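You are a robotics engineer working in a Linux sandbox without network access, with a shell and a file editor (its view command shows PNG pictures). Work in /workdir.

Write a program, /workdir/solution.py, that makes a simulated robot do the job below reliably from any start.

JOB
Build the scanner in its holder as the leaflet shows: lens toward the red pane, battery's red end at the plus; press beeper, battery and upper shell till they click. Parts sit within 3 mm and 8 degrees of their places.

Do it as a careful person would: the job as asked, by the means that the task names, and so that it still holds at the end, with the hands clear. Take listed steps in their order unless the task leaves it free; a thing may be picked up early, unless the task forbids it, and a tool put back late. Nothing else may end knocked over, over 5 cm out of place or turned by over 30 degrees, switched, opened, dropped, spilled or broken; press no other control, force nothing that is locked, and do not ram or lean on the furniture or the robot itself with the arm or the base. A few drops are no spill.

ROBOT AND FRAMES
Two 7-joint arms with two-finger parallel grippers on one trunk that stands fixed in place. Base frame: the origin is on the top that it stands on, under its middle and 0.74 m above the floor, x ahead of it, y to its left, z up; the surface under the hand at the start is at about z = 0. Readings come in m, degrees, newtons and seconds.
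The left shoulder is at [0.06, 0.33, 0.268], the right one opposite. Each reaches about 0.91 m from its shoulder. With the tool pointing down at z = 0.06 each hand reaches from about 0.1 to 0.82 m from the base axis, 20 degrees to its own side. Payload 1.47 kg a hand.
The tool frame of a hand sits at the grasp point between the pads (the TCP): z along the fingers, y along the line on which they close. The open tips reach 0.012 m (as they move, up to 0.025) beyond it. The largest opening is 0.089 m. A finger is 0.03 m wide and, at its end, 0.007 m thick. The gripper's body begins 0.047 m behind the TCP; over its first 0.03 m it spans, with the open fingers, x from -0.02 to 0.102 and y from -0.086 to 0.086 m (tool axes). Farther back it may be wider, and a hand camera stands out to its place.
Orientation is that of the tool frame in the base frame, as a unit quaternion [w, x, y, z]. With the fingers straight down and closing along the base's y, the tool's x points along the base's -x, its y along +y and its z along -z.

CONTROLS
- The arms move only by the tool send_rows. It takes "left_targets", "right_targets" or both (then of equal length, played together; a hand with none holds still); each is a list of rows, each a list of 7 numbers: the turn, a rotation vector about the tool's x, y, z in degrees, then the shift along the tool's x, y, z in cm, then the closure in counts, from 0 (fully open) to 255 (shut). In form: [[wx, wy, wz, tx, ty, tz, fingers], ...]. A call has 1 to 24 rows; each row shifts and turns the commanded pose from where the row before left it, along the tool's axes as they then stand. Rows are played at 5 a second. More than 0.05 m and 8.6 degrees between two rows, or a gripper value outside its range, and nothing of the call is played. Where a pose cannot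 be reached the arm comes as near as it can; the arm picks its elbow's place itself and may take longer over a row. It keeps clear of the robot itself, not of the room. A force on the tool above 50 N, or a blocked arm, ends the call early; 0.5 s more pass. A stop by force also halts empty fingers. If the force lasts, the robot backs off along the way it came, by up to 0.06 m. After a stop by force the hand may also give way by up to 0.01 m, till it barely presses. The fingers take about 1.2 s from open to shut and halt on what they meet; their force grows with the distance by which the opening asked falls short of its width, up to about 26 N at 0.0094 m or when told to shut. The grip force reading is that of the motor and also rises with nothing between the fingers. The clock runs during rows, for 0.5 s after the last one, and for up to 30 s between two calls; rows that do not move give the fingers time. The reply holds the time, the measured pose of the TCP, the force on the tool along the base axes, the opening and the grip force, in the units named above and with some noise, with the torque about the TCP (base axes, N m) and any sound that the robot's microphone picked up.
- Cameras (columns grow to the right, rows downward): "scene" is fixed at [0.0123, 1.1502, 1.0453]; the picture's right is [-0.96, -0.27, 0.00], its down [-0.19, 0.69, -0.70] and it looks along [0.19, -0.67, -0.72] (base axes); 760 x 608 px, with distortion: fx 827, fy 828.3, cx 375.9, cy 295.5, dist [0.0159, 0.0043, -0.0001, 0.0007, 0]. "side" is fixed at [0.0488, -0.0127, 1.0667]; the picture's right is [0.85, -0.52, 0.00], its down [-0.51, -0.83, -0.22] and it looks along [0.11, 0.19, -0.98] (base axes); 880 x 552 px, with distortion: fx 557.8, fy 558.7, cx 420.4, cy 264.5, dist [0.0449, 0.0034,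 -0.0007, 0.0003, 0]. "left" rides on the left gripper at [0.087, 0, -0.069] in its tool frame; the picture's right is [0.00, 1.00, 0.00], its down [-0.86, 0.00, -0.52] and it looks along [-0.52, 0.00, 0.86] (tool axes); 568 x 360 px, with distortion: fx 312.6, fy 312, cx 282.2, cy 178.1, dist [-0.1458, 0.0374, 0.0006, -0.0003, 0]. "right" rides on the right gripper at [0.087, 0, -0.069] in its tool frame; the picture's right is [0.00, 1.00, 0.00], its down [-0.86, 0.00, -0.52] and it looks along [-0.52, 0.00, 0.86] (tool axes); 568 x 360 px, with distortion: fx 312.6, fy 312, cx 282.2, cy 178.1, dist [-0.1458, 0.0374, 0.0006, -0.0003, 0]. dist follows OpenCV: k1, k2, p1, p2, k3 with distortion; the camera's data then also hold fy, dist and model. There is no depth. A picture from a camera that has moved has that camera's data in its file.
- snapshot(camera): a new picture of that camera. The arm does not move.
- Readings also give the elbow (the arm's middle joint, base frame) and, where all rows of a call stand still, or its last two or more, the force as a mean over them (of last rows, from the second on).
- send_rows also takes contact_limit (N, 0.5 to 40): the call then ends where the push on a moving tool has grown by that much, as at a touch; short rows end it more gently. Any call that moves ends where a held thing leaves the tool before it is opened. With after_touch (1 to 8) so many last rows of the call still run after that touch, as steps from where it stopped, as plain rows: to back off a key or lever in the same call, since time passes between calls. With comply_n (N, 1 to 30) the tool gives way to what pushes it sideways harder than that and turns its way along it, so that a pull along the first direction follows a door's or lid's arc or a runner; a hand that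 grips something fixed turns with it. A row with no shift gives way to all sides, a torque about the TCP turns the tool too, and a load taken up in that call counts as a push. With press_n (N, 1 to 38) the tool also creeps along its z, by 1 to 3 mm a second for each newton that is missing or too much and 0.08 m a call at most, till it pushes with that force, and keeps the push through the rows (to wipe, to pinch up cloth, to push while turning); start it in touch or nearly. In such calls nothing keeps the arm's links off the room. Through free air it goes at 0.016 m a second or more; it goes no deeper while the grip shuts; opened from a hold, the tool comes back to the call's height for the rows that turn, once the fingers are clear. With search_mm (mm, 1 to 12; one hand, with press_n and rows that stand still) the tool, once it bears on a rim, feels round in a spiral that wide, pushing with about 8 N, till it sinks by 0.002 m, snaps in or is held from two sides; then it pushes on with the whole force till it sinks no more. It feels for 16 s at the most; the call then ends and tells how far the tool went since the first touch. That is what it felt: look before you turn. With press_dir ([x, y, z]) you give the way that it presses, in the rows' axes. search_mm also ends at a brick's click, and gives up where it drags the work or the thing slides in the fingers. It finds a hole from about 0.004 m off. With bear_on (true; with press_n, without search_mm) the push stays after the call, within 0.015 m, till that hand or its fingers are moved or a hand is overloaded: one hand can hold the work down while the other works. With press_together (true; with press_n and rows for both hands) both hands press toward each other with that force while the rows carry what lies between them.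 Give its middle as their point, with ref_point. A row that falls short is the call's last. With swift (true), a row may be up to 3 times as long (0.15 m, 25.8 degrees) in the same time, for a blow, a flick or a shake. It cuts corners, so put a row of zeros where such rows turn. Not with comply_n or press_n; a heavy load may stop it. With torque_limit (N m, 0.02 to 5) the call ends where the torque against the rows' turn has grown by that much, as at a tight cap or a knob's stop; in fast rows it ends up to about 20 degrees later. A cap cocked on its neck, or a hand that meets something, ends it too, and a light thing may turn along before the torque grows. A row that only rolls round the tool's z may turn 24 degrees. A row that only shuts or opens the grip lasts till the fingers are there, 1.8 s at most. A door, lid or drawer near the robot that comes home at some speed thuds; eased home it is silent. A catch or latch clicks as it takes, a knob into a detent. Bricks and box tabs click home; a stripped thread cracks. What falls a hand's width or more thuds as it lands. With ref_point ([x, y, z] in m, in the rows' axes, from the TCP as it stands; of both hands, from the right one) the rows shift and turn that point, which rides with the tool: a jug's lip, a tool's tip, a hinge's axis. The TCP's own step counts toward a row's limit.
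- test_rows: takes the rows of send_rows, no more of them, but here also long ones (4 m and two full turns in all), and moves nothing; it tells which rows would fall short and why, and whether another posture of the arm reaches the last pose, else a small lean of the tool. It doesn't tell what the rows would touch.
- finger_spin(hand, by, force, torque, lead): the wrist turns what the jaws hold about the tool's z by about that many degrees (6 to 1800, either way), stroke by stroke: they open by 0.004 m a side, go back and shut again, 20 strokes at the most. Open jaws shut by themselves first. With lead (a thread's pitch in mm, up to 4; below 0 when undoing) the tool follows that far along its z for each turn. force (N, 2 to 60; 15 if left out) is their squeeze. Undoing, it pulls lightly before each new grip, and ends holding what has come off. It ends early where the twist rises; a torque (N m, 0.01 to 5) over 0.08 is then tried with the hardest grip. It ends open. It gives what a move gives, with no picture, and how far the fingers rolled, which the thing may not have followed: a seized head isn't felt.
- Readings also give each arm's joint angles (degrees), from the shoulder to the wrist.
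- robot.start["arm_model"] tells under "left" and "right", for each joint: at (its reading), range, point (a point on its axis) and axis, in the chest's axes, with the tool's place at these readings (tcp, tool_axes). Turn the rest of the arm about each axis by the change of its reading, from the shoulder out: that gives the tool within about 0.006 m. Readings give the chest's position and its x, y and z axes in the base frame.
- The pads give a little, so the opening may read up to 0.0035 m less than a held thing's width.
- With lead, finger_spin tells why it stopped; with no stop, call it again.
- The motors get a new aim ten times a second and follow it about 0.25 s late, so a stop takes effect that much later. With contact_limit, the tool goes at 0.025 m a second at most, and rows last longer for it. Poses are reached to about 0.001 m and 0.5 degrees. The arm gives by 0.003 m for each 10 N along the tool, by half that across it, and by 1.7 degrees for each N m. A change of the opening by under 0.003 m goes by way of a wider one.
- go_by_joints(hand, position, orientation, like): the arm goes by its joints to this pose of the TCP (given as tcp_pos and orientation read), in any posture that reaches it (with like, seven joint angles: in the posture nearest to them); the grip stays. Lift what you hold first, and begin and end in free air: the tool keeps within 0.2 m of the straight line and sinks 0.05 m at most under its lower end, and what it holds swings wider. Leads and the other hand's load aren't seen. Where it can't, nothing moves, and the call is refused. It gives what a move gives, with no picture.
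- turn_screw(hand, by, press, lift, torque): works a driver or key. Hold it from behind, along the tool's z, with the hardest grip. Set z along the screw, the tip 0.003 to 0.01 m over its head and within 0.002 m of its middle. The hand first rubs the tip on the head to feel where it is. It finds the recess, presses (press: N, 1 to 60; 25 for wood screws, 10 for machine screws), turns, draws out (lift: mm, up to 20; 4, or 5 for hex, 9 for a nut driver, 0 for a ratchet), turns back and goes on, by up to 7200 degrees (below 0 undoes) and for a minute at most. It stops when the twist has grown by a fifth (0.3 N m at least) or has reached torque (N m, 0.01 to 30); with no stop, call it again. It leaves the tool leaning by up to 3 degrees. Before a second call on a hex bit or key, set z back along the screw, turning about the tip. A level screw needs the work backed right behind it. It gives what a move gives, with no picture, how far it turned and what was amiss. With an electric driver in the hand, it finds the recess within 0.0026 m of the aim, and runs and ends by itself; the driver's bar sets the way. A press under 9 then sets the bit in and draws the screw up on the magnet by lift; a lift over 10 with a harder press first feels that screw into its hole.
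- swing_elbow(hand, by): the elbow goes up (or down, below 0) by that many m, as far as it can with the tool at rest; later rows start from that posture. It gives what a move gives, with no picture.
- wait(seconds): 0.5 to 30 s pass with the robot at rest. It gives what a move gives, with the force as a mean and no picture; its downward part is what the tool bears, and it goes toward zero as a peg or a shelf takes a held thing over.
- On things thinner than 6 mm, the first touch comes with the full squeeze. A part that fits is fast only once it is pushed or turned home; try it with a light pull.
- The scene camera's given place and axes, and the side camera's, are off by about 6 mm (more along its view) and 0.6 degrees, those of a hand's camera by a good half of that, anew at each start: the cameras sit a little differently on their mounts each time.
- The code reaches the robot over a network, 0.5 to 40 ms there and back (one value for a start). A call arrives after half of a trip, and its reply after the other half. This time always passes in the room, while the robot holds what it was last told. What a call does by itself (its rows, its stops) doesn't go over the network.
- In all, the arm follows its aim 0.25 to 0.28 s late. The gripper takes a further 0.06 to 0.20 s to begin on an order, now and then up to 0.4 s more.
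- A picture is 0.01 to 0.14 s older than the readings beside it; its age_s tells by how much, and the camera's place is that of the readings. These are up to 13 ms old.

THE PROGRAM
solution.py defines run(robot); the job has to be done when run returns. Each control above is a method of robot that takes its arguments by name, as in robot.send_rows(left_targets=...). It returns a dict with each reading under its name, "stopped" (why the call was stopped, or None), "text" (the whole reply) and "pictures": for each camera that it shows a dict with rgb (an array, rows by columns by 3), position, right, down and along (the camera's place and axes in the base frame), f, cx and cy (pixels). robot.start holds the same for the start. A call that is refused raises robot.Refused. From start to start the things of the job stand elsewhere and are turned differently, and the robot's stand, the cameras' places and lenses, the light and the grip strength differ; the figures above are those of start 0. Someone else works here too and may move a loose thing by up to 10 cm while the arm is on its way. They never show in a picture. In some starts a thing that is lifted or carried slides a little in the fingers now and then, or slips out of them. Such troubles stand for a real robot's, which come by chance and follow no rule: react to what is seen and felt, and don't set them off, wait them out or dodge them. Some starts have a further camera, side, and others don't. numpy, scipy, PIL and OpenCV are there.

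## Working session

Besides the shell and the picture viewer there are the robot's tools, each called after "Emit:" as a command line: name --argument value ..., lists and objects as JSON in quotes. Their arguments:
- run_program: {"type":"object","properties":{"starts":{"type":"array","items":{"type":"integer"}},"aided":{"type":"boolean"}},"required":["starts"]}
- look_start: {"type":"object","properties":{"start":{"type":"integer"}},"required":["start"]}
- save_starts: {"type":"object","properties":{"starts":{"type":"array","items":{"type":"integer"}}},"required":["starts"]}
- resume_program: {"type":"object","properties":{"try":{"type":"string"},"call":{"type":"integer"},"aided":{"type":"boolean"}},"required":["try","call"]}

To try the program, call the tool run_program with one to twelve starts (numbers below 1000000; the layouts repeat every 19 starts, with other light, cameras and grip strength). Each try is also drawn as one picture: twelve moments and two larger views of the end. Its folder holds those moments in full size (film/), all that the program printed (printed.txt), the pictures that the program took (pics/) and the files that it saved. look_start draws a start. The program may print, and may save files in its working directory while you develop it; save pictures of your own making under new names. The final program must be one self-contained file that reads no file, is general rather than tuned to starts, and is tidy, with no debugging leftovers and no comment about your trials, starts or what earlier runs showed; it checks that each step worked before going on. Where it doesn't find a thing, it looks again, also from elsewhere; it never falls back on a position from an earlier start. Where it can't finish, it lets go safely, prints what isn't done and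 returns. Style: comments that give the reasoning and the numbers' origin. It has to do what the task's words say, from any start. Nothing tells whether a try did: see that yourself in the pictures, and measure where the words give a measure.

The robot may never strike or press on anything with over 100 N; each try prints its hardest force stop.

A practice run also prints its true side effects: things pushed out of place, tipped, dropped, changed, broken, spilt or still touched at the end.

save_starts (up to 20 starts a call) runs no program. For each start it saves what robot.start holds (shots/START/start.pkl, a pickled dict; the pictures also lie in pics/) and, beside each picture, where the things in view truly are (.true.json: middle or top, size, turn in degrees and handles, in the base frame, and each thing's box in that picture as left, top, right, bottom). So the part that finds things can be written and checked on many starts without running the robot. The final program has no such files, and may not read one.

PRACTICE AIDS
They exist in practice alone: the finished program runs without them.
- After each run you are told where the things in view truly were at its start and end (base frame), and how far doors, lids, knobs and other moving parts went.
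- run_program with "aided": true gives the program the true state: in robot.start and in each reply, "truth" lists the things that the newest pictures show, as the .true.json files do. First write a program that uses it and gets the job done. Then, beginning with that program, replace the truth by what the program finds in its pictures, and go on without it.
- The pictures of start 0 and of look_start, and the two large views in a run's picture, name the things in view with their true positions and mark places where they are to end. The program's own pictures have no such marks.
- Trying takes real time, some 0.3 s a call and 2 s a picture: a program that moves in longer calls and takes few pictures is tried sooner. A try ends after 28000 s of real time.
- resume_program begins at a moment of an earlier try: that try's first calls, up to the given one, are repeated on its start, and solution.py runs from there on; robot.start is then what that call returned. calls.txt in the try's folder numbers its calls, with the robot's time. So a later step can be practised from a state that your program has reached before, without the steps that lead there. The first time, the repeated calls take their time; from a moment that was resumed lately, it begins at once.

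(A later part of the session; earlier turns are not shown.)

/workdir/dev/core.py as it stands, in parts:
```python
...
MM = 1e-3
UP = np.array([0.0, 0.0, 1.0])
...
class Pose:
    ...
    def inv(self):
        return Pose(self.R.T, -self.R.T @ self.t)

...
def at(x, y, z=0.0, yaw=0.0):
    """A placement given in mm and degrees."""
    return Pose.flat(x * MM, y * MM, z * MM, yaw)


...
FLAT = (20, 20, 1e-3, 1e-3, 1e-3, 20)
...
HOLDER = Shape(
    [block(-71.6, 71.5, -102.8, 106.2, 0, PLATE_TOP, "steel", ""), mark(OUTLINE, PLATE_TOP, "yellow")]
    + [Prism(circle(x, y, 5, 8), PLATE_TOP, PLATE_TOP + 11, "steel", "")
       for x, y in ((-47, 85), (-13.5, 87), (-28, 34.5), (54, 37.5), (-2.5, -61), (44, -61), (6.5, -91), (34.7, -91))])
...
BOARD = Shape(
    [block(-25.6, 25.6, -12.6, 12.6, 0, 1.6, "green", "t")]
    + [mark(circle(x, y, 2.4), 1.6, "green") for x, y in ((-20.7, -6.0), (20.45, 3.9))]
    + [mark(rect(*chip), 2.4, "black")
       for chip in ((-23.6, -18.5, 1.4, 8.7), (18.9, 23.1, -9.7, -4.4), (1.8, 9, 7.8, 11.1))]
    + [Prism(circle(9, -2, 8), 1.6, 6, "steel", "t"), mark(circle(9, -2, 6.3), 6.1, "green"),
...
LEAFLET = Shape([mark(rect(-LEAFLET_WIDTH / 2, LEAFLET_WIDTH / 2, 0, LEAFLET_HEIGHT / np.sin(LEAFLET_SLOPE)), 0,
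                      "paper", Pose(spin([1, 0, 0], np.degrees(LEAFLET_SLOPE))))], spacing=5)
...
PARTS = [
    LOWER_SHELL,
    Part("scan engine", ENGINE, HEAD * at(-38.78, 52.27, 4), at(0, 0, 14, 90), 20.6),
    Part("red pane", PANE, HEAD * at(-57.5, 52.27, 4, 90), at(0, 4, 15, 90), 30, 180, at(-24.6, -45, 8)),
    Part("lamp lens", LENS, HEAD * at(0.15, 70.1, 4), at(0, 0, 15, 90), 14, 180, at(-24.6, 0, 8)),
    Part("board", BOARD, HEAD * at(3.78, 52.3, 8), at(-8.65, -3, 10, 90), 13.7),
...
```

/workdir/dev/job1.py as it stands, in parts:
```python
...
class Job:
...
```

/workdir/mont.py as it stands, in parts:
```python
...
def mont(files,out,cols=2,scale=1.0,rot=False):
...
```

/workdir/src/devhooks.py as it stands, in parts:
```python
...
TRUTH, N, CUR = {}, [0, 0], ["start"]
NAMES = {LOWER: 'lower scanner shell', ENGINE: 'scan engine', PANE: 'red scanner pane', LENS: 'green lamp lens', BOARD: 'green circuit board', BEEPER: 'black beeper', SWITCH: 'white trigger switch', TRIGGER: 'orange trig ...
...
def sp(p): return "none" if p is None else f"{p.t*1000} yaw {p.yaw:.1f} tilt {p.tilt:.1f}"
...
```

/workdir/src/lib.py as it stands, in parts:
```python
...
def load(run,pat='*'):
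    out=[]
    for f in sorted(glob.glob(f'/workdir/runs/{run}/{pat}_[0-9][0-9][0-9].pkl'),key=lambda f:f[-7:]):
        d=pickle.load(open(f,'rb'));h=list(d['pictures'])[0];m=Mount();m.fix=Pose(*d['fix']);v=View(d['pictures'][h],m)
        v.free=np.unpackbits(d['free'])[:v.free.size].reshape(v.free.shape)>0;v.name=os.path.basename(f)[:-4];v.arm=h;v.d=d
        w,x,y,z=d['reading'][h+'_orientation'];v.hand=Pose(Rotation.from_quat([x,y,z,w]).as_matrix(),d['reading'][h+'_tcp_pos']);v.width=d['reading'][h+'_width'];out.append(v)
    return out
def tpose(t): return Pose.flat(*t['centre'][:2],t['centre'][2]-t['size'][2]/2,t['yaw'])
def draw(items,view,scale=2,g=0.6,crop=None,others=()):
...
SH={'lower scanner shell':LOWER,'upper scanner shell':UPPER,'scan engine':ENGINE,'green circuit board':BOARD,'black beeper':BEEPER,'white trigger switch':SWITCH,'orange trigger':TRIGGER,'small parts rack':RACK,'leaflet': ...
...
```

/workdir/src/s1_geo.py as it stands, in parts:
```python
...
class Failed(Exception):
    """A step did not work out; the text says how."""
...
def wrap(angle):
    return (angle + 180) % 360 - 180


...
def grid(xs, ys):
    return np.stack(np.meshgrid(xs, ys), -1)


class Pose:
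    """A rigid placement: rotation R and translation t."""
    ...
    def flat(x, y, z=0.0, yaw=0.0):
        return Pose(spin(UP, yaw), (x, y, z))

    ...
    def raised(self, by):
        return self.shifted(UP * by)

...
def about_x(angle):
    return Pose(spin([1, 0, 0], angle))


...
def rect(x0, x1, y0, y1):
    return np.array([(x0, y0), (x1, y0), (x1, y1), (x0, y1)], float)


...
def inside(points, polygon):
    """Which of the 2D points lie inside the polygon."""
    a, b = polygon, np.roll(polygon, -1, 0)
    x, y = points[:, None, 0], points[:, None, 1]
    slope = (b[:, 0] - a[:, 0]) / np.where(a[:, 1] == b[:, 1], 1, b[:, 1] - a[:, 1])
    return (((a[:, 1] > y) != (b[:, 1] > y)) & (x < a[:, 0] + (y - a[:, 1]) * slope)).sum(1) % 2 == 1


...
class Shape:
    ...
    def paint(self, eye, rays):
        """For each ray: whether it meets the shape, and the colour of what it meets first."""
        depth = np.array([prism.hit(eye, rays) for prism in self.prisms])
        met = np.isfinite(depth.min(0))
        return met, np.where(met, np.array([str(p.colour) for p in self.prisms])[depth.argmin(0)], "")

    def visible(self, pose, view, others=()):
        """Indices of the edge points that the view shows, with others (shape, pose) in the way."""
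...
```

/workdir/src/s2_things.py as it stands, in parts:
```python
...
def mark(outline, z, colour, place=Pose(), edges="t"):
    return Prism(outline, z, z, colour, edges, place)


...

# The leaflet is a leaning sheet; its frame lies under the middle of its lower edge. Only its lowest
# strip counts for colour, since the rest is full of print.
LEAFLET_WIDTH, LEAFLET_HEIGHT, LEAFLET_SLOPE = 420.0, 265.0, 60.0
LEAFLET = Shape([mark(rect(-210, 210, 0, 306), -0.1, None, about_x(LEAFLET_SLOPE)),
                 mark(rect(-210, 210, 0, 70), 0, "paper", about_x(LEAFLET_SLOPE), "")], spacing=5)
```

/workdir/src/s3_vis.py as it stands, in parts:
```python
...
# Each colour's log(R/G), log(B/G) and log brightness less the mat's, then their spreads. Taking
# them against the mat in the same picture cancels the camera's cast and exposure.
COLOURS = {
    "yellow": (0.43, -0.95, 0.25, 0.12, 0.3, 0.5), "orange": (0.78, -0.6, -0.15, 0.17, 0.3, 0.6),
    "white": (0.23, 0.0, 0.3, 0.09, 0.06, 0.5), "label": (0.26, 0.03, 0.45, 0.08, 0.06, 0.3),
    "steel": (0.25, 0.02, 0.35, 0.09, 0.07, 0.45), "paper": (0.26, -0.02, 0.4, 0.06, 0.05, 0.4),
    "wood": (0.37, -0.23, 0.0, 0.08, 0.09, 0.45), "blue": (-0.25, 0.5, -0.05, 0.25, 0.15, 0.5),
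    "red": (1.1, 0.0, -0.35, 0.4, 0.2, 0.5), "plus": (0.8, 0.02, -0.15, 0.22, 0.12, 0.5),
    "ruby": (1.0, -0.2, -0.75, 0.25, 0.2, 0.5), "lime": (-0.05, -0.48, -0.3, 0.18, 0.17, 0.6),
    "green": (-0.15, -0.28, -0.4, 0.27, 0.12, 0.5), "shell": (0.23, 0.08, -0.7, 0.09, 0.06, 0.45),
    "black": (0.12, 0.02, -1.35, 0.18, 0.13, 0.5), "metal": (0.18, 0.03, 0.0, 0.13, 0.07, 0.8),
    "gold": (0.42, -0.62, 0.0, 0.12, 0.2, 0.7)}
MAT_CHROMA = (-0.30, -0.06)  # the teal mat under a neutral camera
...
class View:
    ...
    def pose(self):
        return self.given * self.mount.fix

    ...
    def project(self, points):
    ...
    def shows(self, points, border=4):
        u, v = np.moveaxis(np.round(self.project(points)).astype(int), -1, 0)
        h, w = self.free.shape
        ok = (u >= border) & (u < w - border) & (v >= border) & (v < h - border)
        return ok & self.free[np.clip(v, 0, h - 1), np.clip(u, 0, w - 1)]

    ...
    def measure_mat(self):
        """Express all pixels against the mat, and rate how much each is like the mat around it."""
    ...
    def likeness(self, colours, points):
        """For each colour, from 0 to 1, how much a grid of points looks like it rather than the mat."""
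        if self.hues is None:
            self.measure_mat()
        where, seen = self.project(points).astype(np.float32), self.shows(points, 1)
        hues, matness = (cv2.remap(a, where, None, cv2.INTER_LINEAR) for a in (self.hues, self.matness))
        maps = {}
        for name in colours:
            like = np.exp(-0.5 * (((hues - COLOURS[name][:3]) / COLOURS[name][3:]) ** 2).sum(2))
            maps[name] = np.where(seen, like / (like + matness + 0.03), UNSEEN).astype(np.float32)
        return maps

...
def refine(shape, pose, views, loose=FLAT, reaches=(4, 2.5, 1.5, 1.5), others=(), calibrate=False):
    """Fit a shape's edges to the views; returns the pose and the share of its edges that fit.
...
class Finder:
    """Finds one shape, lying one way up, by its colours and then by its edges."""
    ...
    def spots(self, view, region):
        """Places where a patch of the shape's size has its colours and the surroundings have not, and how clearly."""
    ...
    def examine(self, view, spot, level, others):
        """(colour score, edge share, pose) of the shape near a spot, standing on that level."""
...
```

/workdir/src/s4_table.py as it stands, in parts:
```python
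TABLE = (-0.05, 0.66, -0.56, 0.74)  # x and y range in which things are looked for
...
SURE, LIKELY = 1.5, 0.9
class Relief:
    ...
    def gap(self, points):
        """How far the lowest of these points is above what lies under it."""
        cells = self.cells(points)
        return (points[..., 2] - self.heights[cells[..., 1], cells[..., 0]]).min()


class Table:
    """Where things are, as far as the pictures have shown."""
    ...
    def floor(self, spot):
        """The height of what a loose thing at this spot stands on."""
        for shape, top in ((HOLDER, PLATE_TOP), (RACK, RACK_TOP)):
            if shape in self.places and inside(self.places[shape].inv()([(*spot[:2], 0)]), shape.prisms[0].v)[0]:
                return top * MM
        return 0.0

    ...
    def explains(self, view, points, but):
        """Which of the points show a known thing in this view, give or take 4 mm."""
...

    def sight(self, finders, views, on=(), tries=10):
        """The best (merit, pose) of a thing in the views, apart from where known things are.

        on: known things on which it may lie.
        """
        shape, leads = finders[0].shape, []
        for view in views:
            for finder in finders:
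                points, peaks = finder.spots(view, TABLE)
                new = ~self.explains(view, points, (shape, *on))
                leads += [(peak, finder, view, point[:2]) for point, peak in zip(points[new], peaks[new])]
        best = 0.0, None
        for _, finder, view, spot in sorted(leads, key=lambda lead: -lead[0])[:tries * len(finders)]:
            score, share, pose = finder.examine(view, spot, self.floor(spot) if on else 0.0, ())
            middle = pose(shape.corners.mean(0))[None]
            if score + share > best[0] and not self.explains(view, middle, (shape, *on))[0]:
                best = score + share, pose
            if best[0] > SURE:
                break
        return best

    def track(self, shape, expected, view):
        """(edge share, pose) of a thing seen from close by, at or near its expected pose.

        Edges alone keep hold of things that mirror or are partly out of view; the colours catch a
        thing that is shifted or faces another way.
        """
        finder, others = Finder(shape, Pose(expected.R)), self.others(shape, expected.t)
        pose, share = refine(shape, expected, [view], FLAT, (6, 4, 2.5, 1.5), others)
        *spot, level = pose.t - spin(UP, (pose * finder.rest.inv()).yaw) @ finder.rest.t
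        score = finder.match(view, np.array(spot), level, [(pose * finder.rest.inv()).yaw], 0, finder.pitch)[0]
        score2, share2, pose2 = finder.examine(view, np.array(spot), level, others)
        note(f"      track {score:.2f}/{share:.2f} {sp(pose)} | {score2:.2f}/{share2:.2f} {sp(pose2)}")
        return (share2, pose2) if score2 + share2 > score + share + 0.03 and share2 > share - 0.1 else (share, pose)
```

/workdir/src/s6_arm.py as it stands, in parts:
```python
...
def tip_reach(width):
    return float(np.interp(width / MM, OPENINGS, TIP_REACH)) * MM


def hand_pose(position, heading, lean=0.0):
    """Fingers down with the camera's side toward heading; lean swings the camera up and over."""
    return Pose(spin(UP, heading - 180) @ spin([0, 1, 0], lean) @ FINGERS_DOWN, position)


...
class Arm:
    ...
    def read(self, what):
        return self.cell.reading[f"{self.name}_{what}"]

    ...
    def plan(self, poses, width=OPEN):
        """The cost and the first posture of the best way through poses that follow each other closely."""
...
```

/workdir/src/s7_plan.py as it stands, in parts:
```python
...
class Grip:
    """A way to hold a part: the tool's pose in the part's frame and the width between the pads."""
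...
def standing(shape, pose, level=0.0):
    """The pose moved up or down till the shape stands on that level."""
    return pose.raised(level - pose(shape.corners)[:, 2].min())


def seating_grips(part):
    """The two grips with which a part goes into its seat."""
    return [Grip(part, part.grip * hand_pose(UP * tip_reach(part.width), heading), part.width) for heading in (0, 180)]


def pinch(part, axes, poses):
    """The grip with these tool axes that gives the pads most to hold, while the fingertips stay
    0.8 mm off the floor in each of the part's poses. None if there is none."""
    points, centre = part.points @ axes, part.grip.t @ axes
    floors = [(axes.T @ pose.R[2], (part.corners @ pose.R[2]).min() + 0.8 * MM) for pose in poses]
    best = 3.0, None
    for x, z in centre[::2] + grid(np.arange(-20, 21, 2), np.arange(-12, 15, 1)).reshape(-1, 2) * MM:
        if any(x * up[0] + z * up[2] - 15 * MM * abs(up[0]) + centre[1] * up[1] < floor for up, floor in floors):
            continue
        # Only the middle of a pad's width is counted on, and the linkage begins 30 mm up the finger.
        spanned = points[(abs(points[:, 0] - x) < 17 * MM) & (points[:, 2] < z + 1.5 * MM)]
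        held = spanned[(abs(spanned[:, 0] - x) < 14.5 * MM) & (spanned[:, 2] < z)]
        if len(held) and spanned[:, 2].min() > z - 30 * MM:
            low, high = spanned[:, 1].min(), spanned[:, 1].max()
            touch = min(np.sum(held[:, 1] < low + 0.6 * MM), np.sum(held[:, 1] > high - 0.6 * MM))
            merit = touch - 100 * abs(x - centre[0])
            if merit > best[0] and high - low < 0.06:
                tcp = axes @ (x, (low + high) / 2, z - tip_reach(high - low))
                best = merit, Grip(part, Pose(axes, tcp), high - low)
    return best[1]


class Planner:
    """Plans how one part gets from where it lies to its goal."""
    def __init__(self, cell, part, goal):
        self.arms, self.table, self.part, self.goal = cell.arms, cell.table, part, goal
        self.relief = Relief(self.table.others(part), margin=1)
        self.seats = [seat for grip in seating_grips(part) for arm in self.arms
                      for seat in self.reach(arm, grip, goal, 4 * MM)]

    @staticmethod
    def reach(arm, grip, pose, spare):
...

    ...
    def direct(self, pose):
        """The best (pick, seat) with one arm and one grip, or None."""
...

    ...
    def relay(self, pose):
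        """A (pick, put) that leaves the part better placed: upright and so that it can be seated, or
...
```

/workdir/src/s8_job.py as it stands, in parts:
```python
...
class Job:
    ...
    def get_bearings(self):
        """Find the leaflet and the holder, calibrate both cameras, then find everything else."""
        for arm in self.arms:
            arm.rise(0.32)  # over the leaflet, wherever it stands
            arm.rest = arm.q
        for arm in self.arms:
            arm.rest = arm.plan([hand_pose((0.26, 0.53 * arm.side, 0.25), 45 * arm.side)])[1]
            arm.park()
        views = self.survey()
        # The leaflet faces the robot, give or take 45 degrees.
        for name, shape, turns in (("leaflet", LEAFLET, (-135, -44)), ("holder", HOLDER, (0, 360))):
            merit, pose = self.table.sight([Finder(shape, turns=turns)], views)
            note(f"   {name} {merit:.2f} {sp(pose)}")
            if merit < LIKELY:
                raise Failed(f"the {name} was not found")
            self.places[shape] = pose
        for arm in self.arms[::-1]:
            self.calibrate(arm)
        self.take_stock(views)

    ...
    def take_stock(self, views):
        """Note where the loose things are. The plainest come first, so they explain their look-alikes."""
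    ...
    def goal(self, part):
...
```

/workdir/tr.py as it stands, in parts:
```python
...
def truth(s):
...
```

View /tmp/a.png

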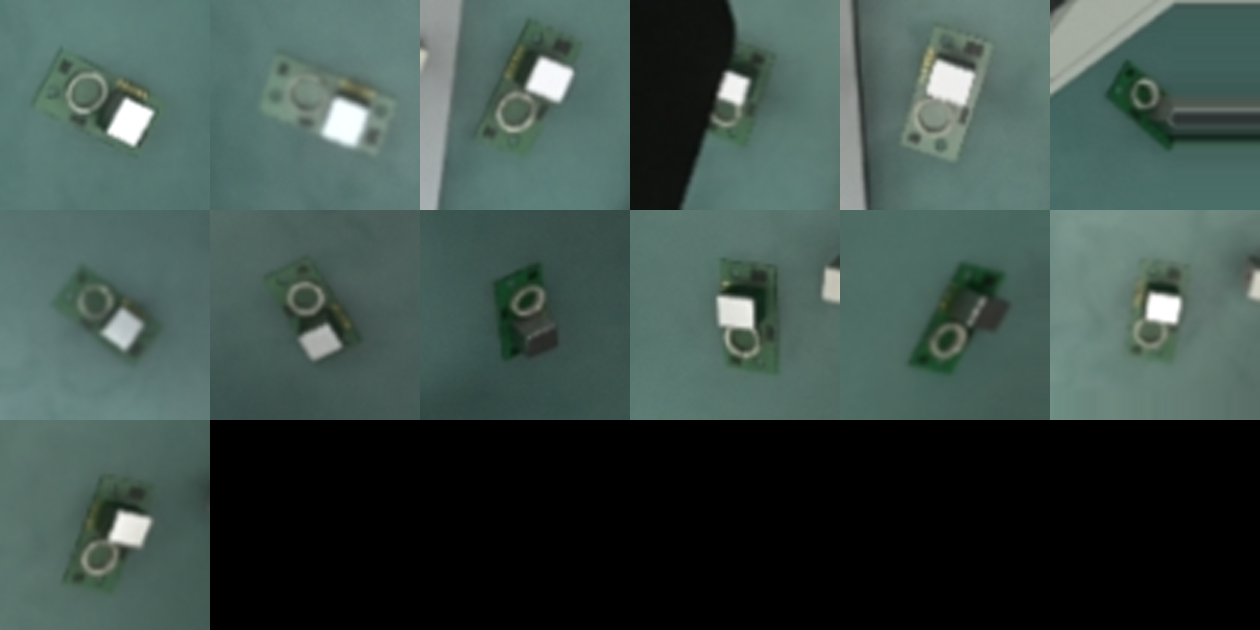

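```bash
cd /workdir/src
cat > t5.py <<'EOF'
from lib import *
rows=[]
for run in sorted(glob.glob('/workdir/runs/019*')):
    run=run.split('/')[-1];V=load(run,'survey');T=V[-1].d['truth'];tp=tpose(T['green circuit board']).raised(-.0005)
    for k,v in enumerate(V):
        if not v.shows(tp(BOARD.corners)).all(): continue
        p,s=refine(BOARD,tp,[v],FLAT,(8,5,3,2))
        if s<.6: continue
        v.measure_mat();P=p(np.c_[grid(np.arange(-23,24,1.),np.arange(-10,11,1.)).reshape(-1,2),np.full(47*21,1.6)]*MM)
        met,col=BOARD.paint(p.inv()(v.pose.t),(P-v.pose.t)@p.R);uv=np.round(v.project(P[col=='green'])).astype(int)
        rows.append(np.r_[np.median(v.hues[uv[:,1],uv[:,0]],0),np.median(v.matness[uv[:,1],uv[:,0]]),s])
rows=np.array(rows);print(rows[np.argsort(rows[:,2])])
EOF
python3 t5.py
```

```text
[[-0.21 -0.32 -0.88  0.    0.76]
 [-0.36 -0.4  -0.87  0.    0.8 ]
 [-0.35 -0.37 -0.84  0.    0.78]
 [-0.25 -0.36 -0.74  0.    0.75]
 [-0.24 -0.25 -0.69  0.    0.77]
 [-0.22 -0.26 -0.65  0.    0.67]
 [-0.25 -0.3  -0.57  0.    0.74]
 [-0.1  -0.25 -0.51  0.    0.73]
 [-0.2  -0.26 -0.48  0.    0.84]
 [-0.25 -0.28 -0.44  0.    0.73]
 [-0.13 -0.23 -0.38  0.    0.77]
 [-0.48 -0.31 -0.37  0.    0.76]
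 [-0.   -0.19 -0.33  0.01  0.79]
 [-0.19 -0.25 -0.28  0.    0.77]
 [ 0.06 -0.15 -0.26  0.04  0.72]
 [-0.04 -0.25 -0.23  0.    0.66]
 [ 0.12 -0.13 -0.23  0.07  0.76]
 [-0.05 -0.16 -0.23  0.01  0.72]
 [ 0.03 -0.15 -0.22  0.04  0.66]
 [-0.   -0.16 -0.21  0.01  0.78]
 [ 0.06 -0.12 -0.17  0.08  0.76]
 [ 0.04 -0.13 -0.09  0.05  0.75]
 [ 0.07 -0.11 -0.02  0.11  0.71]
 [ 0.12 -0.11  0.02  0.12  0.71]
 [ 0.09 -0.08  0.07  0.2   0.68]
 [ 0.18 -0.05  0.31  0.2   0.71]
 [ 0.2  -0.04  0.34  0.16  0.77]]
```

```bash
cd /workdir/src
python3 - <<'EOF'
s=open('s3_vis.py').read()
s=s.replace('''    "green": (-0.15, -0.28, -0.4, 0.27, 0.12, 0.5), "shell": (0.23, 0.08, -0.7, 0.09, 0.06, 0.45),
    "black": (0.12, 0.02, -1.35, 0.18, 0.13, 0.5), "metal": (0.18, 0.03, 0.0, 0.13, 0.07, 0.8),
    "gold": (0.42, -0.62, 0.0, 0.12, 0.2, 0.7)}''','''    "green": [(-0.2, -0.29, -0.5, 0.22, 0.11, 0.45), (0.1, -0.13, -0.05, 0.08, 0.05, 0.35)],
    "shell": (0.23, 0.08, -0.7, 0.09, 0.06, 0.45), "black": (0.12, 0.02, -1.35, 0.18, 0.13, 0.5),
    "metal": (0.18, 0.03, 0.0, 0.13, 0.07, 0.8), "gold": (0.42, -0.62, 0.0, 0.12, 0.2, 0.7)}''')
s=s.replace('''cancels the camera's cast and exposure.''','''cancels the camera's cast and exposure. The glossy
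# board has a second entry for when it glares.''')
s=s.replace('''            like = np.exp(-0.5 * (((hues - COLOURS[name][:3]) / COLOURS[name][3:]) ** 2).sum(2))
''','''            like = sum(np.exp(-0.5 * (((hues - c[:3]) / c[3:]) ** 2).sum(2)) for c in np.atleast_2d(COLOURS[name]))
''')
open('s3_vis.py','w').write(s)
s=open('s4_table.py').read()
a=s.index('    def sight(');b=s.index('    def track(')
s=s[:a]+'''    def sight(self, finders, views, on=()):
        """The best (merit, pose) of a thing in the views, apart from where known things are.

        on: known things on which it may lie.
        """
        shape, leads = finders[0].shape, []
        for view in views:
            for finder in finders:
                points, peaks = finder.spots(view, TABLE)
                new = ~self.explains(view, points, (shape, *on))
                leads += [(peak, finder, view, point[:2]) for point, peak in zip(points[new], peaks[new])]
        best = 0.0, None
        for _, finder, view, spot in sorted(leads, key=lambda lead: -lead[0])[:25 * len(finders)]:
            score, share, pose = finder.examine(view, spot, self.floor(spot) if on else 0.0, ())
            middle = pose(shape.corners.mean(0))[None]
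            if score + share > best[0] and not self.explains(view, middle, (shape, *on))[0]:
                best = max(best, (score + self.agreement(shape, pose, views), pose), key=lambda found: found[0])
            if best[0] > SURE:
                break
        return best

    def agreement(self, shape, pose, views):
        """The share of a thing's edges that fit, over all views that should show it. A look-alike at
        another depth fails in the other views, and so does a thing of which little shows at all."""
        others, count, fitting = self.others(shape, pose.t), 0, 0.0
        for view in views:
            shown = len(shape.visible(pose, view, others))
            seen, share = refine(shape, pose, [view], FLAT, (6, 4, 2, 1.5), others)
            count, fitting = count + shown, fitting + shown * share * (seen.gap(pose)[0] < 0.02)
        return fitting / max(count, 0.25 * len(shape.points))

'''+s[b:]
open('s4_table.py','w').write(s)
EOF
cat > t1.py <<'EOF'
from lib import *
class R:
    def __init__(s,n): s.start=pickle.load(open(f'/workdir/shots/{n}/start.pkl','rb'))
note=lambda *a:None
for run in sys.argv[1:]:
    V=load(run,'survey');TRUTH.clear();TRUTH.update(V[-1].d['truth']);t0=time.time();out=[]
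    job=Job(R(int(run.split('start')[1])%19));_s=job.table.sight
    def sight(f,v):
        m,p=_s(f,v);sh=f[0].shape;t=TRUTH.get(NAMES.get(sh,'leaflet' if sh is LEAFLET else ''));bad=''
        if t and p:
            tp=tpose(t)*(at(0,-96.5) if sh is LEAFLET else Pose());per=getattr(sh,'period',360)
            if np.linalg.norm((p.t-tp.t)[:2])>.015 or (per>30 and abs((p.yaw-tp.yaw+per/2)%per-per/2)>8): bad=f'XX({p.t[0]:.2f},{p.t[1]:.2f},{wrap(p.yaw-tp.yaw):.0f})'
        out.append(f"{getattr(sh,'name','')[-6:]} {m:.2f}{bad}");return m,p
    job.table.sight=sight
    for name, shape, turns in (("leaflet", LEAFLET, (-135, -44)), ("holder", HOLDER, (0, 360))):
        merit, pose = job.table.sight([Finder(shape, turns=turns)], V);job.places[shape]=pose
    import lib;lib.note=note
    job.take_stock(V);print(run,round(time.time()-t0),'s',' |'.join(out))
EOF
(python3 t1.py 019_start{19,20,21,22,23,24} > /tmp/o1 &  python3 t1.py 019_start{25,26,27,28,29,30} > /tmp/o2; wait); cat /tmp/o1 /tmp/o2
```

```text
019_start19 14 s  1.37 | 1.74 | 1.62 | shell 1.47 | shell 1.63 |rigger 1.65 | board 0.90 |switch 1.30 |engine 1.15 |beeper 1.48
019_start20 13 s  1.62 | 1.72 | 1.62 | shell 1.70 | shell 1.52 |rigger 1.71 | board 1.14 |switch 1.45 |engine 1.27 |beeper 1.46
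019_start21 13 s  1.31XX(0.76,-0.06,3) | 1.71 | 1.65 | shell 1.68 | shell 1.51 |rigger 1.71 | board 1.22 |switch 1.41 |engine 1.23 |beeper 1.45
019_start22 15 s  1.74 | 1.67 | 1.62 | shell 1.72 | shell 1.48 |rigger 1.59 | board 1.24 |switch 1.47 |engine 1.00 |beeper 1.44
019_start23 15 s  1.75 | 1.69 | 1.54 | shell 1.44 | shell 1.41 |rigger 1.38 | board 1.24 |switch 1.49 |engine 1.07 |beeper 1.44
019_start24 13 s  1.36 | 1.76 | 1.65 | shell 1.62 | shell 1.47 |rigger 1.73 | board 1.23 |switch 1.23 |engine 1.21 |beeper 1.50
019_start25 14 s  1.68 | 1.80 | 1.62 | shell 1.74 | shell 1.47 |rigger 1.70 | board 1.39 |switch 1.44 |engine 1.18 |beeper 1.43
019_start26 14 s  1.73 | 1.74 | 1.59 | shell 1.55 | shell 1.31 |rigger 1.59 | board 1.22 |switch 1.42XX(0.45,-0.10,168) |engine 1.21 |beeper 1.42
019_start27 13 s  1.74 | 1.73 | 1.53 | shell 1.72 | shell 1.45 |rigger 1.63 | board 1.23 |switch 1.51 |engine 1.07 |beeper 1.48
019_start28 12 s  1.60 | 1.73 | 1.64 | shell 1.55 | shell 1.53 |rigger 1.68 | board 1.19 |switch 1.35 |engine 1.23 |beeper 1.47
019_start29 10 s  1.27 | 1.77 | 1.61 | shell 1.69 | shell 1.53 |rigger 1.72 | board 1.16 |switch 1.49 |engine 1.16 |beeper 1.56
019_start30 11 s  1.59 | 1.76 | 1.58 | shell 1.66 | shell 1.58 |rigger 1.65 | board 1.35 |switch 1.56 |engine 1.16 |beeper 1.50
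```

```bash
cd /workdir/src
cat > t6.py <<'EOF'
from lib import *
V=load('019_start21','survey');T=V[-1].d['truth'];tp=tpose(T['leaflet'])*at(0,-96.5);tb=Table();F=Finder(LEAFLET,turns=(-135,-44));print(sp(tp),T['leaflet'],F.rest.t,F.size,F.pitch)
m,p=tb.sight([F],V);print(m,sp(p),tb.agreement(LEAFLET,p,V),tb.agreement(LEAFLET,tp,V))
for v in V:
    P,pk=F.spots(v,TABLE)
    print([ (np.round(a[:2],2).tolist(),round(float(b),2),*[round(float(x),2) for x in e[:2]],np.round(e[2].t[:2],2).tolist()) for a,b in zip(P,pk) if a[0]>.4 for e in [F.examine(v,a[:2],0,())]])
mont([draw([(LEAFLET,p),(LEAFLET,tp)],v,1,.7) for v in V],'/tmp/a.png',3)
EOF
python3 t6.py
```

```text
[441.63  98.05   0.5 ] yaw -93.0 tilt 0.0 {'name': 'leaflet', 'centre': [0.538, 0.093, 0.133], 'size': [0.42, 0.193, 0.265], 'yaw': -93.0, 'tilt': 0, 'foot_top_z': [0.0, 0.265]} [ 0.   -0.02  0.  ] 0.4214558102577303 0.010536395256443258
1.3133173115327694 [759.15 -62.68   0.  ] yaw -90.1 tilt 0.0 0.8593612439706662 0.794370848361637
[]
[]
[([0.53, -0.1], 0.21, 0.41, 0.27, [0.45, 0.04]), ([0.65, 0.16], 0.16, 0.45, 0.89, [0.76, -0.06]), ([0.65, 0.32], 0.17, 0.35, 0.8, [0.76, 0.07])]
[]
[([0.53, -0.06], 0.33, 0.58, 0.52, [0.44, 0.05]), ([0.53, 0.14], 0.26, 0.58, 0.54, [0.44, 0.06])]
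[]
```

View /tmp/a.png

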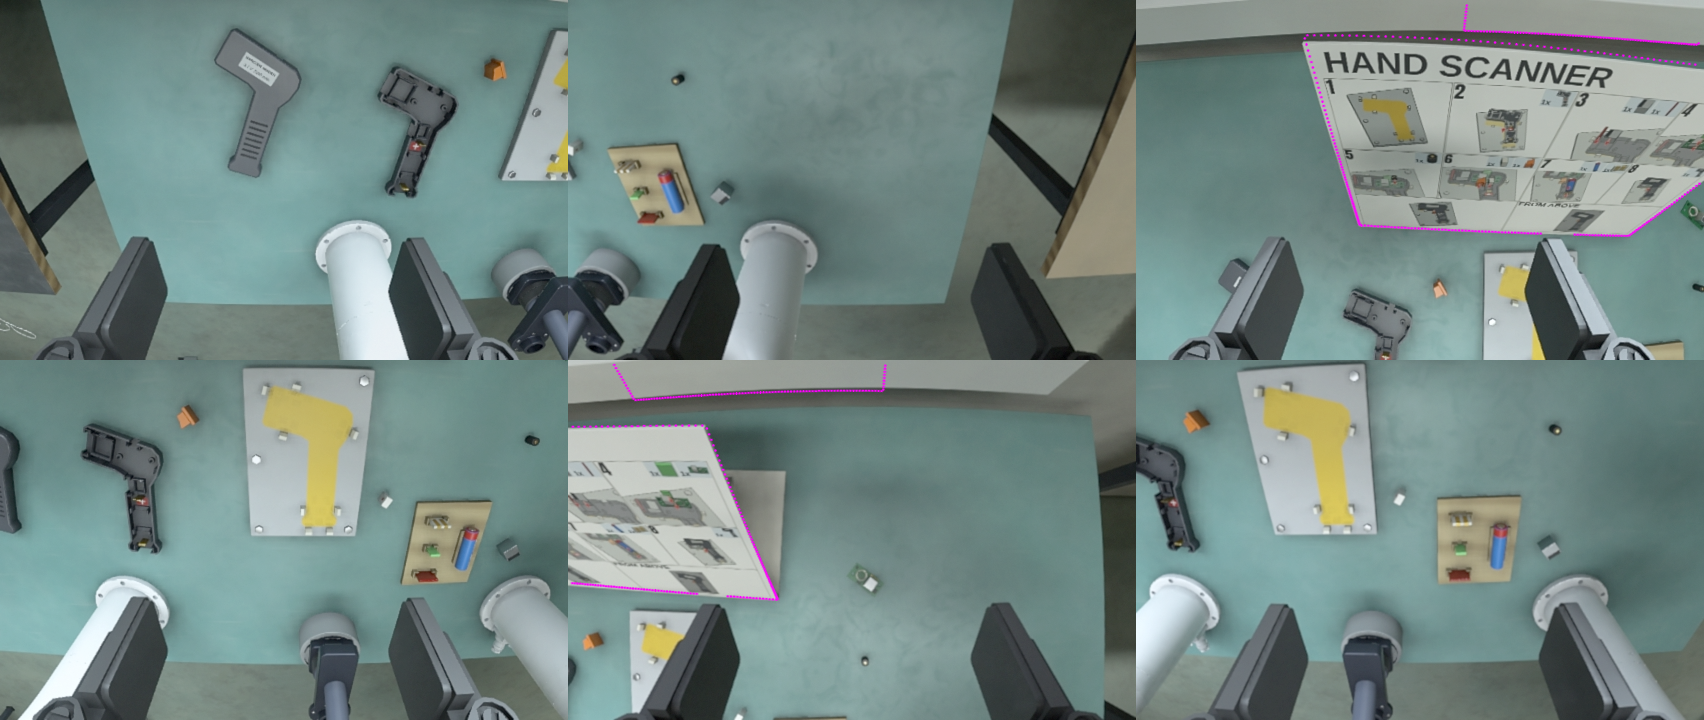

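```bash
cd /workdir/src
python3 - <<'EOF'
s=open('s4_table.py').read()
s=s.replace('''            middle = pose(shape.corners.mean(0))[None]
            if score + share > best[0] and not self.explains(view, middle, (shape, *on))[0]:
''','''            middle = pose(shape.corners.mean(0))[None]
            on_table = inside(pose.t[None], rect(*TABLE))[0]
            if score + share > best[0] and on_table and not self.explains(view, middle, (shape, *on))[0]:
''')
s=s.replace('''    def agreement(self''','''    def sight_leaflet(self, views):
        """Like sight. No one picture need show both its ends, so it is slid along till all agree."""
        merit, pose = self.sight([Finder(LEAFLET, turns=(-135, -44))], views)  # it faces the robot
        if pose is not None:
            pose = max((pose * at(x, 0) for x in range(-120, 121, 10)), key=lambda p: self.agreement(LEAFLET, p, views))
            pose = refine(LEAFLET, pose, views, FLAT, (12, 8, 5))[0]
        return merit, pose

    def agreement(self''')
open('s4_table.py','w').write(s)
s=open('s2_things.py').read()
s=s.replace('''                 mark(rect(-210, 210, 0, 70), 0, "paper", about_x(LEAFLET_SLOPE), "")], spacing=5)''','''                 mark(rect(-210, 210, 0, 70), 0, "paper", about_x(LEAFLET_SLOPE), ""),
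                 mark(rect(-210, 210, 0, 193), 0, None, edges="")], spacing=5)''').replace("The leaflet is a leaning sheet; its frame lies under the middle of its lower edge. Only its lowest\n# strip counts","The leaflet is a leaning sheet on a flat foot; its frame lies under the middle of its lower edge.\n# Only its lowest strip counts")
open('s2_things.py','w').write(s)
s=open('s8_job.py').read()
a=s.index("        # The leaflet faces the robot");b=s.index("        for arm in self.arms[::-1]:")
s=s[:a]+'''        for name, shape in (("leaflet", LEAFLET), ("holder", HOLDER)):
            merit, pose = self.table.sight([Finder(shape)], views) if shape is HOLDER else self.table.sight_leaflet(views)
            note(f"   {name} {merit:.2f} {sp(pose)}")
            if merit < 0.7:
                raise Failed(f"the {name} was not found")
            self.places[shape] = pose
'''+s[b:]
open('s8_job.py','w').write(s)
EOF
cat > t6.py <<'EOF'
from lib import *
for n in range(19,31):
    V=load(f'019_start{n}','survey');T=V[-1].d['truth'];tp=tpose(T['leaflet'])*at(0,-96.5);tb=Table();t0=time.time()
    m,p=tb.sight_leaflet(V);print(n,round(m,2),sp(tp.inv()*p),round(tb.agreement(LEAFLET,p,V),2),round(time.time()-t0))
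EOF
python3 t6.py
cat > t7.py <<'EOF'
from lib import *
import lib
from tr import truth
class R:
    def __init__(s,n): s.start=pickle.load(open(f'/workdir/shots/{n}/start.pkl','rb'))
os.chdir('/workdir')
HOLD=pickle.load(open('/workdir/dev/holders.pk','rb'))
def setup(n):
    job=Job(R(n));T=truth(n);P=job.places
    P[LEAFLET]=tpose(T['leaflet'])*at(0,-96.5)
    for name,sh in SH.items():
        if sh is not LEAFLET: P[sh]=standing(sh,tpose(T[name]),.008 if getattr(sh,'in_rack',None) else 0)
    for a in job.arms: a.rest=a.q
    for a in job.arms: a.rest=a.plan([hand_pose((0.26, 0.53 * a.side, 0.25), 45 * a.side)])[1]
    return job
if __name__=='__main__': print(HOLD)
EOF
python3 t7.py
```

```text
19 1.37 [ 2.7   0.36 -0.5 ] yaw 0.0 tilt 0.0 0.81 1
20 1.62 [ 0.85  4.84 -0.5 ] yaw -0.0 tilt 0.0 0.84 1
21 1.38 [-0.06 -2.49 -0.5 ] yaw 0.6 tilt 0.0 0.81 1
22 1.74 [-1.1  -0.21 -0.5 ] yaw 0.3 tilt 0.0 0.93 1
23 1.75 [ 3.36  0.52 -0.5 ] yaw -0.4 tilt 0.0 0.91 1
24 1.36 [-4.6   0.75 -0.5 ] yaw -1.2 tilt 0.0 0.86 1
25 1.68 [-1.11 -2.8  -0.5 ] yaw 0.4 tilt 0.0 0.83 1
26 1.73 [ 0.86  2.98 -0.5 ] yaw -0.0 tilt 0.0 0.94 1
27 1.65 [ 2.29 -0.82 -0.5 ] yaw 0.1 tilt 0.0 0.94 1
28 1.6 [-0.04 -0.08 -0.5 ] yaw -0.1 tilt 0.0 0.9 1
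29 1.36 [ 1.25  0.93 -0.5 ] yaw 0.0 tilt 0.0 0.87 1
30 1.58 [-2.15 -1.07 -0.5 ] yaw 0.1 tilt 0.0 0.94 2Traceback (most recent call last):
  File "/workdir/src/t7.py", line 7, in <module>
    HOLD=pickle.load(open('/workdir/dev/holders.pk','rb'))
ModuleNotFoundError: No module named 'core'
```

```bash
cd /workdir/src
cat > t7.py <<'EOF'
from lib import *
import lib
from tr import truth
class R:
    def __init__(s,n): s.start=pickle.load(open(f'/workdir/shots/{n}/start.pkl','rb'))
os.chdir('/workdir');sys.path.append('/workdir/dev')
HOLD=pickle.load(open('/workdir/dev/holders.pk','rb'))
def setup(n):
    job=Job(R(n));T=truth(n);P=job.places
    P[LEAFLET]=tpose(T['leaflet'])*at(0,-96.5);h=HOLD[n];P[HOLDER]=Pose.flat(*h.t[:2],0,h.yaw)
    for name,sh in SH.items():
        if sh is not LEAFLET: P[sh]=standing(sh,tpose(T[name]),.008 if getattr(sh,'in_rack',None) else 0)
    for a in job.arms: a.rest=a.q
    for a in job.arms: a.rest=a.plan([hand_pose((0.26, 0.53 * a.side, 0.25), 45 * a.side)])[1]
    return job
if __name__=='__main__':
  for n in map(int,sys.argv[1:]):
    job=setup(n);out=[];t0=time.time()
    for part in PARTS:
        pl=Planner(job.cell,part,job.goal(part));pose=job.places[part];w=pl.direct(pose)
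        if w: out.append(f"{part.name[:3]} {w[0].arm.name[0]}{w[0].cost:.1f}/{w[1].cost:.1f}"+('' if w[0].spare>.015 else f' s{w[0].spare*1000:.0f}'))
        else:
            try:
                pick,put=pl.relay(pose);out.append(f"{part.name[:3]} RELAY[{len(pl.seats)}] {pick.arm.name[0]}{pick.cost:.1f} lean {180-(pick.pose*pick.grip.tool).tilt:.0f} w{pick.grip.width*1000:.0f} to {put.pose.t[0]:.2f},{put.pose.t[1]:.2f}")
            except Failed: out.append(f"{part.name[:3]} FAIL[{len(pl.seats)}]")
        job.places[part]=job.goal(part)
    print(n,f'{time.time()-t0:.0f}s',' | '.join(out),flush=True)
EOF
(python3 t7.py {0..9} > /tmp/o1 2>&1 &  python3 t7.py {10..18} > /tmp/o2 2>&1; wait); cat /tmp/o1 /tmp/o2
```

```text
0 1s low RELAY[4] l1.7 lean 15 w36 to 0.23,0.48 | sca l0.0/0.1 | red r0.0/0.0 | lam r0.0/0.0 | cir r0.1/0.0 | bee l0.4/0.1 | tri r0.1/0.0 | tri l0.0/0.1 | bat r0.1/0.0 | con r0.0/1.0 | upp l0.7/0.4
1 2s low r0.8/1.2 | sca RELAY[4] r1.5 lean 30 w21 to 0.26,-0.06 | red l0.0/0.1 | lam r0.1/0.0 | cir r0.1/0.0 | bee r0.1/0.0 | tri l0.0/0.2 | tri RELAY[4] l1.5 lean 15 w17 to 0.29,-0.06 | bat l0.0/0.1 | con l0.0/0.1 | upp l0.6/0.4
2 2s low RELAY[4] l1.0 lean 15 w36 to 0.26,0.30 | sca RELAY[4] r4.4 lean 15 w22 to 0.32,-0.06 | red l0.1/0.1 | lam l0.0/0.8 | cir r0.1/0.0 | bee r0.2/0.0 | tri r0.1/0.0 | tri r0.0/0.0 | bat RELAY[4] l0.4 lean 0 w18 to 0.32,-0.18 | con l0.0/0.1 | upp l0.4/0.2
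3 3s low l0.1/0.1 | sca l0.1/0.0 | red l0.0/0.1 | lam l0.0/0.0 | cir RELAY[4] r1.2 lean 15 w14 to 0.38,-0.36 | bee RELAY[4] r4.4 lean 15 w11 to 0.29,-0.15 | tri RELAY[4] r3.3 lean 15 w9 to 0.26,-0.15 | tri l0.5/0.0 | bat r0.1/0.1 | con r0.4/0.1 | upp RELAY[4] l3.7 lean 15 w36 to 0.26,0.18
4 2s low l0.1/0.1 | sca r0.2/0.0 | red r0.1/0.0 | lam l0.0/0.1 | cir l0.0/0.0 | bee RELAY[4] r3.0 lean 15 w11 to 0.17,-0.09 | tri l0.0/0.0 | tri r0.1/0.0 | bat r0.1/0.0 | con l0.0/0.1 | upp l0.1/0.2
5 2s low r0.7/0.1 | sca l0.0/0.2 | red l0.1/0.2 | lam l0.1/0.3 | cir RELAY[4] r3.2 lean 30 w15 to 0.29,-0.12 | bee l0.0/0.1 | tri l0.2/0.2 | tri RELAY[4] r2.4 lean 15 w22 to 0.29,-0.09 | bat RELAY[4] l0.4 lean 0 w18 to 0.29,-0.12 | con l0.1/0.1 | upp l0.8/0.3
6 2s low l0.2/1.0 | sca r0.4/0.0 | red l0.1/0.0 | lam r0.1/0.0 | cir r0.0/0.0 | bee r0.1/0.0 | tri l0.0/0.1 | tri r0.1/0.0 | bat r0.3/0.0 | con FAIL[0] | upp l1.0/0.4
7 3s low l0.1/0.1 | sca l0.1/0.1 | red l0.0/0.1 | lam r0.1/0.0 | cir l1.8/0.6 | bee RELAY[4] r6.2 lean 30 w11 to 0.29,-0.06 | tri r0.0/0.1 | tri l0.2/0.1 | bat l0.0/0.3 | con l0.0/0.1 | upp l0.1/0.2
8 3s low l0.3/0.1 | sca l0.0/0.1 | red r0.1/0.0 | lam r0.1/0.0 | cir l0.1/0.1 | bee RELAY[4] r2.8 lean 30 w11 to 0.26,-0.06 | tri r0.0/0.0 | tri r0.3/0.0 | bat r0.1/0.3 | con l0.0/0.1 | upp l0.3/0.5
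9 3s low l0.2/0.0 | sca r0.1/0.1 | red RELAY[4] l0.6 lean 45 w4 to 0.26,-0.18 | lam l0.2/0.0 | cir r0.2/0.2 | bee RELAY[4] l1.0 lean 15 w11 to 0.26,-0.18 | tri l0.0/0.0 | tri l0.0/0.0 | bat RELAY[4] l1.0 lean 0 w18 to 0.26,-0.18 | con l0.0/0.5 | upp l1.4/0.0
10 2s low RELAY[4] l1.7 lean 15 w36 to 0.23,0.24 | sca r0.1/0.1 | red l0.0/0.3 | lam l0.0/0.0 | cir RELAY[4] r2.0 lean 35 w14 to 0.17,-0.09 | bee l0.1/0.0 | tri l0.0/0.1 | tri l0.1/0.1 | bat l0.0/0.2 | con l0.0/0.0 | upp l0.8/0.1
11 2s low RELAY[4] l2.1 lean 15 w36 to 0.23,0.21 | sca RELAY[4] r1.8 lean 30 w21 to 0.23,0.15 | red l0.0/0.1 | lam l0.0/0.4 | cir l0.1/0.3 | bee r0.9/0.1 | tri RELAY[4] l0.7 lean 15 w9 to 0.26,-0.30 | tri l0.2/0.1 | bat l0.0/0.0 | con r0.1/0.0 | upp l0.8/0.1
12 3s low l0.6/0.1 | sca r0.4/0.0 | red r0.1/0.0 | lam l0.0/0.2 | cir r1.2/0.0 | bee RELAY[4] r2.2 lean 15 w11 to 0.20,-0.09 | tri l0.0/0.1 | tri RELAY[4] r0.7 lean 35 w17 to 0.17,-0.09 | bat l0.0/0.1 | con l0.0/0.1 | upp l0.2/0.3
13 2s low RELAY[4] r0.5 lean 15 w36 to 0.47,-0.36 | sca l1.1/0.2 | red r0.1/0.0 | lam r0.1/0.0 | cir r0.1/0.0 | bee l0.0/0.1 | tri r0.1/0.1 | tri r0.1/0.0 | bat l0.1/0.1 | con l0.0/0.1 | upp RELAY[4] l3.8 lean 15 w36 to 0.26,0.27
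14 3s low r0.0/0.4 | sca l0.0/0.1 | red r0.1/0.0 | lam l0.0/0.0 | cir l0.5/0.0 | bee RELAY[4] r1.0 lean 30 w11 to 0.29,-0.09 | tri r2.4/0.2 | tri r0.1/0.0 | bat l0.0/0.1 | con r0.1/0.0 | upp l0.3/0.1
15 2s low r0.0/0.1 | sca r0.1/0.4 | red l0.0/0.1 | lam l0.0/0.0 | cir l0.7/0.0 | bee l0.0/0.0 | tri RELAY[4] r5.4 lean 15 w14 to 0.17,-0.15 | tri r0.1/0.1 | bat l0.0/0.2 | con r0.1/0.1 | upp l0.2/0.0
16 1s low l0.3/1.2 | sca r0.1/0.0 | red r0.0/0.0 | lam r0.0/0.0 | cir r0.4/0.0 | bee l0.1/0.1 | tri r0.0/0.0 | tri l1.5/0.2 | bat r0.9/0.0 | con FAIL[0] | upp l0.4/0.6
17 2s low RELAY[4] l3.6 lean 15 w36 to 0.26,0.27 | sca l0.0/0.0 | red l0.0/0.2 | lam r0.4/0.0 | cir RELAY[4] r2.2 lean 15 w14 to 0.26,0.21 | bee l0.1/0.1 | tri l0.0/0.0 | tri RELAY[4] r4.0 lean 15 w17 to 0.29,-0.06 | bat l0.0/1.2 | con l0.0/0.1 | upp l0.7/0.6
18 1s low l0.1/0.7 | sca r0.1/0.0 | red l0.1/0.1 | lam r0.1/0.0 | cir l0.0/0.1 | bee r0.0/0.0 | tri r0.0/0.0 | tri RELAY[4] r0.7 lean 15 w17 to 0.35,0.39 | bat r0.3/0.0 | con r0.0/0.7 | upp l2.8/0.3
```

```bash
cd /workdir/src
python3 - <<'EOF'
s=open('s7_plan.py').read()
a=s.index("def seating_grips");b=s.index("def pinch")
s=s[:a]+'''def seating_grips(part, lean):
    """The grips with which a part goes into its seat. Leaning fingers go less deep, to keep their
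    lower corner off the shell's rim."""
    back = Pose(t=(0, 0, -tip_reach(part.width)))
    return [Grip(part, part.grip * hand_pose(UP * abs(angle) * 0.2 * MM, heading, angle) * back, part.width)
            for heading in (0, 180) for angle in {lean, -lean}]


'''+s[b:]
s=s.replace('''        self.seats = [seat for grip in seating_grips(part) for arm in self.arms
                      for seat in self.reach(arm, grip, goal, 4 * MM)]
''','''        # Near an arm's own column the elbow cannot fold far enough unless the hand leans a little.
        self.seats = [seat._replace(cost=seat.cost + lean / 8) for lean in (0, 12) for grip in seating_grips(part, lean)
                      for arm in self.arms for seat in self.reach(arm, grip, goal, 4 * MM)]
''')
open('s7_plan.py','w').write(s)
s=open('t7.py').read()
s=s.replace('''{w[1].cost:.1f}"+''','''{w[1].cost:.1f}"+('*' if (w[0].pose*w[0].grip.tool).tilt<175 else '')+''')
s=s.replace("if w: out","if w and w[0].cost+w[1].cost<1.2: pass\n        elif w: out")
open('t7.py','w').write(s)
EOF
(python3 t7.py {0..9} > /tmp/o1 2>&1 &  python3 t7.py {10..18} > /tmp/o2 2>&1; wait); cat /tmp/o1 /tmp/o2
```

```text
0 4s low l2.0/1.6*
1 5s low r0.0/1.6* | sca RELAY[12] r1.5 lean 30 w21 to 0.26,-0.06 | tri l0.2/1.9*
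2 4s low r0.0/1.6* | sca RELAY[10] r4.4 lean 15 w22 to 0.32,-0.06 | bat l0.1/1.6*
3 4s cir r1.6/1.6* | bee l0.7/1.5* | tri r3.0/1.6* | upp RELAY[12] l3.7 lean 15 w36 to 0.26,0.18
4 3s bee l0.7/1.6*
5 4s cir RELAY[12] r3.2 lean 30 w15 to 0.29,-0.12 | tri r2.0/1.9* | bat l0.1/2.0*
6 4s con r0.0/1.6* | upp l1.0/0.4
7 7s cir l1.8/0.6 | bee RELAY[12] r6.2 lean 30 w11 to 0.29,-0.06
8 7s bee RELAY[12] r2.8 lean 30 w11 to 0.26,-0.06
9 4s red l0.5/1.5* | bee l0.1/1.5* | bat l0.2/1.5* | upp l1.4/0.0
10 5s low r0.4/1.5* | cir RELAY[12] r2.0 lean 35 w14 to 0.17,-0.09
11 4s low l2.4/1.6* | sca RELAY[12] r1.8 lean 30 w21 to 0.23,0.15 | tri l0.7/1.6*
12 4s cir r1.2/0.0 | bee l0.4/1.6* | tri RELAY[12] r0.7 lean 35 w17 to 0.17,-0.09
13 4s low r0.7/1.9* | sca l1.1/0.2 | upp RELAY[12] l3.8 lean 15 w36 to 0.26,0.27
14 7s bee RELAY[12] r1.0 lean 30 w11 to 0.29,-0.09 | tri l0.7/1.6*
15 4s tri RELAY[12] r5.4 lean 15 w14 to 0.17,-0.15
16 3s low l0.3/1.2 | tri l1.5/0.2 | con r0.0/1.7*
17 5s low l4.3/1.6* | cir l0.7/1.6* | tri RELAY[12] r4.0 lean 15 w17 to 0.29,-0.06 | bat l0.0/1.2 | upp l0.7/0.6
18 4s tri l3.9/1.6* | upp l2.8/0.3
```

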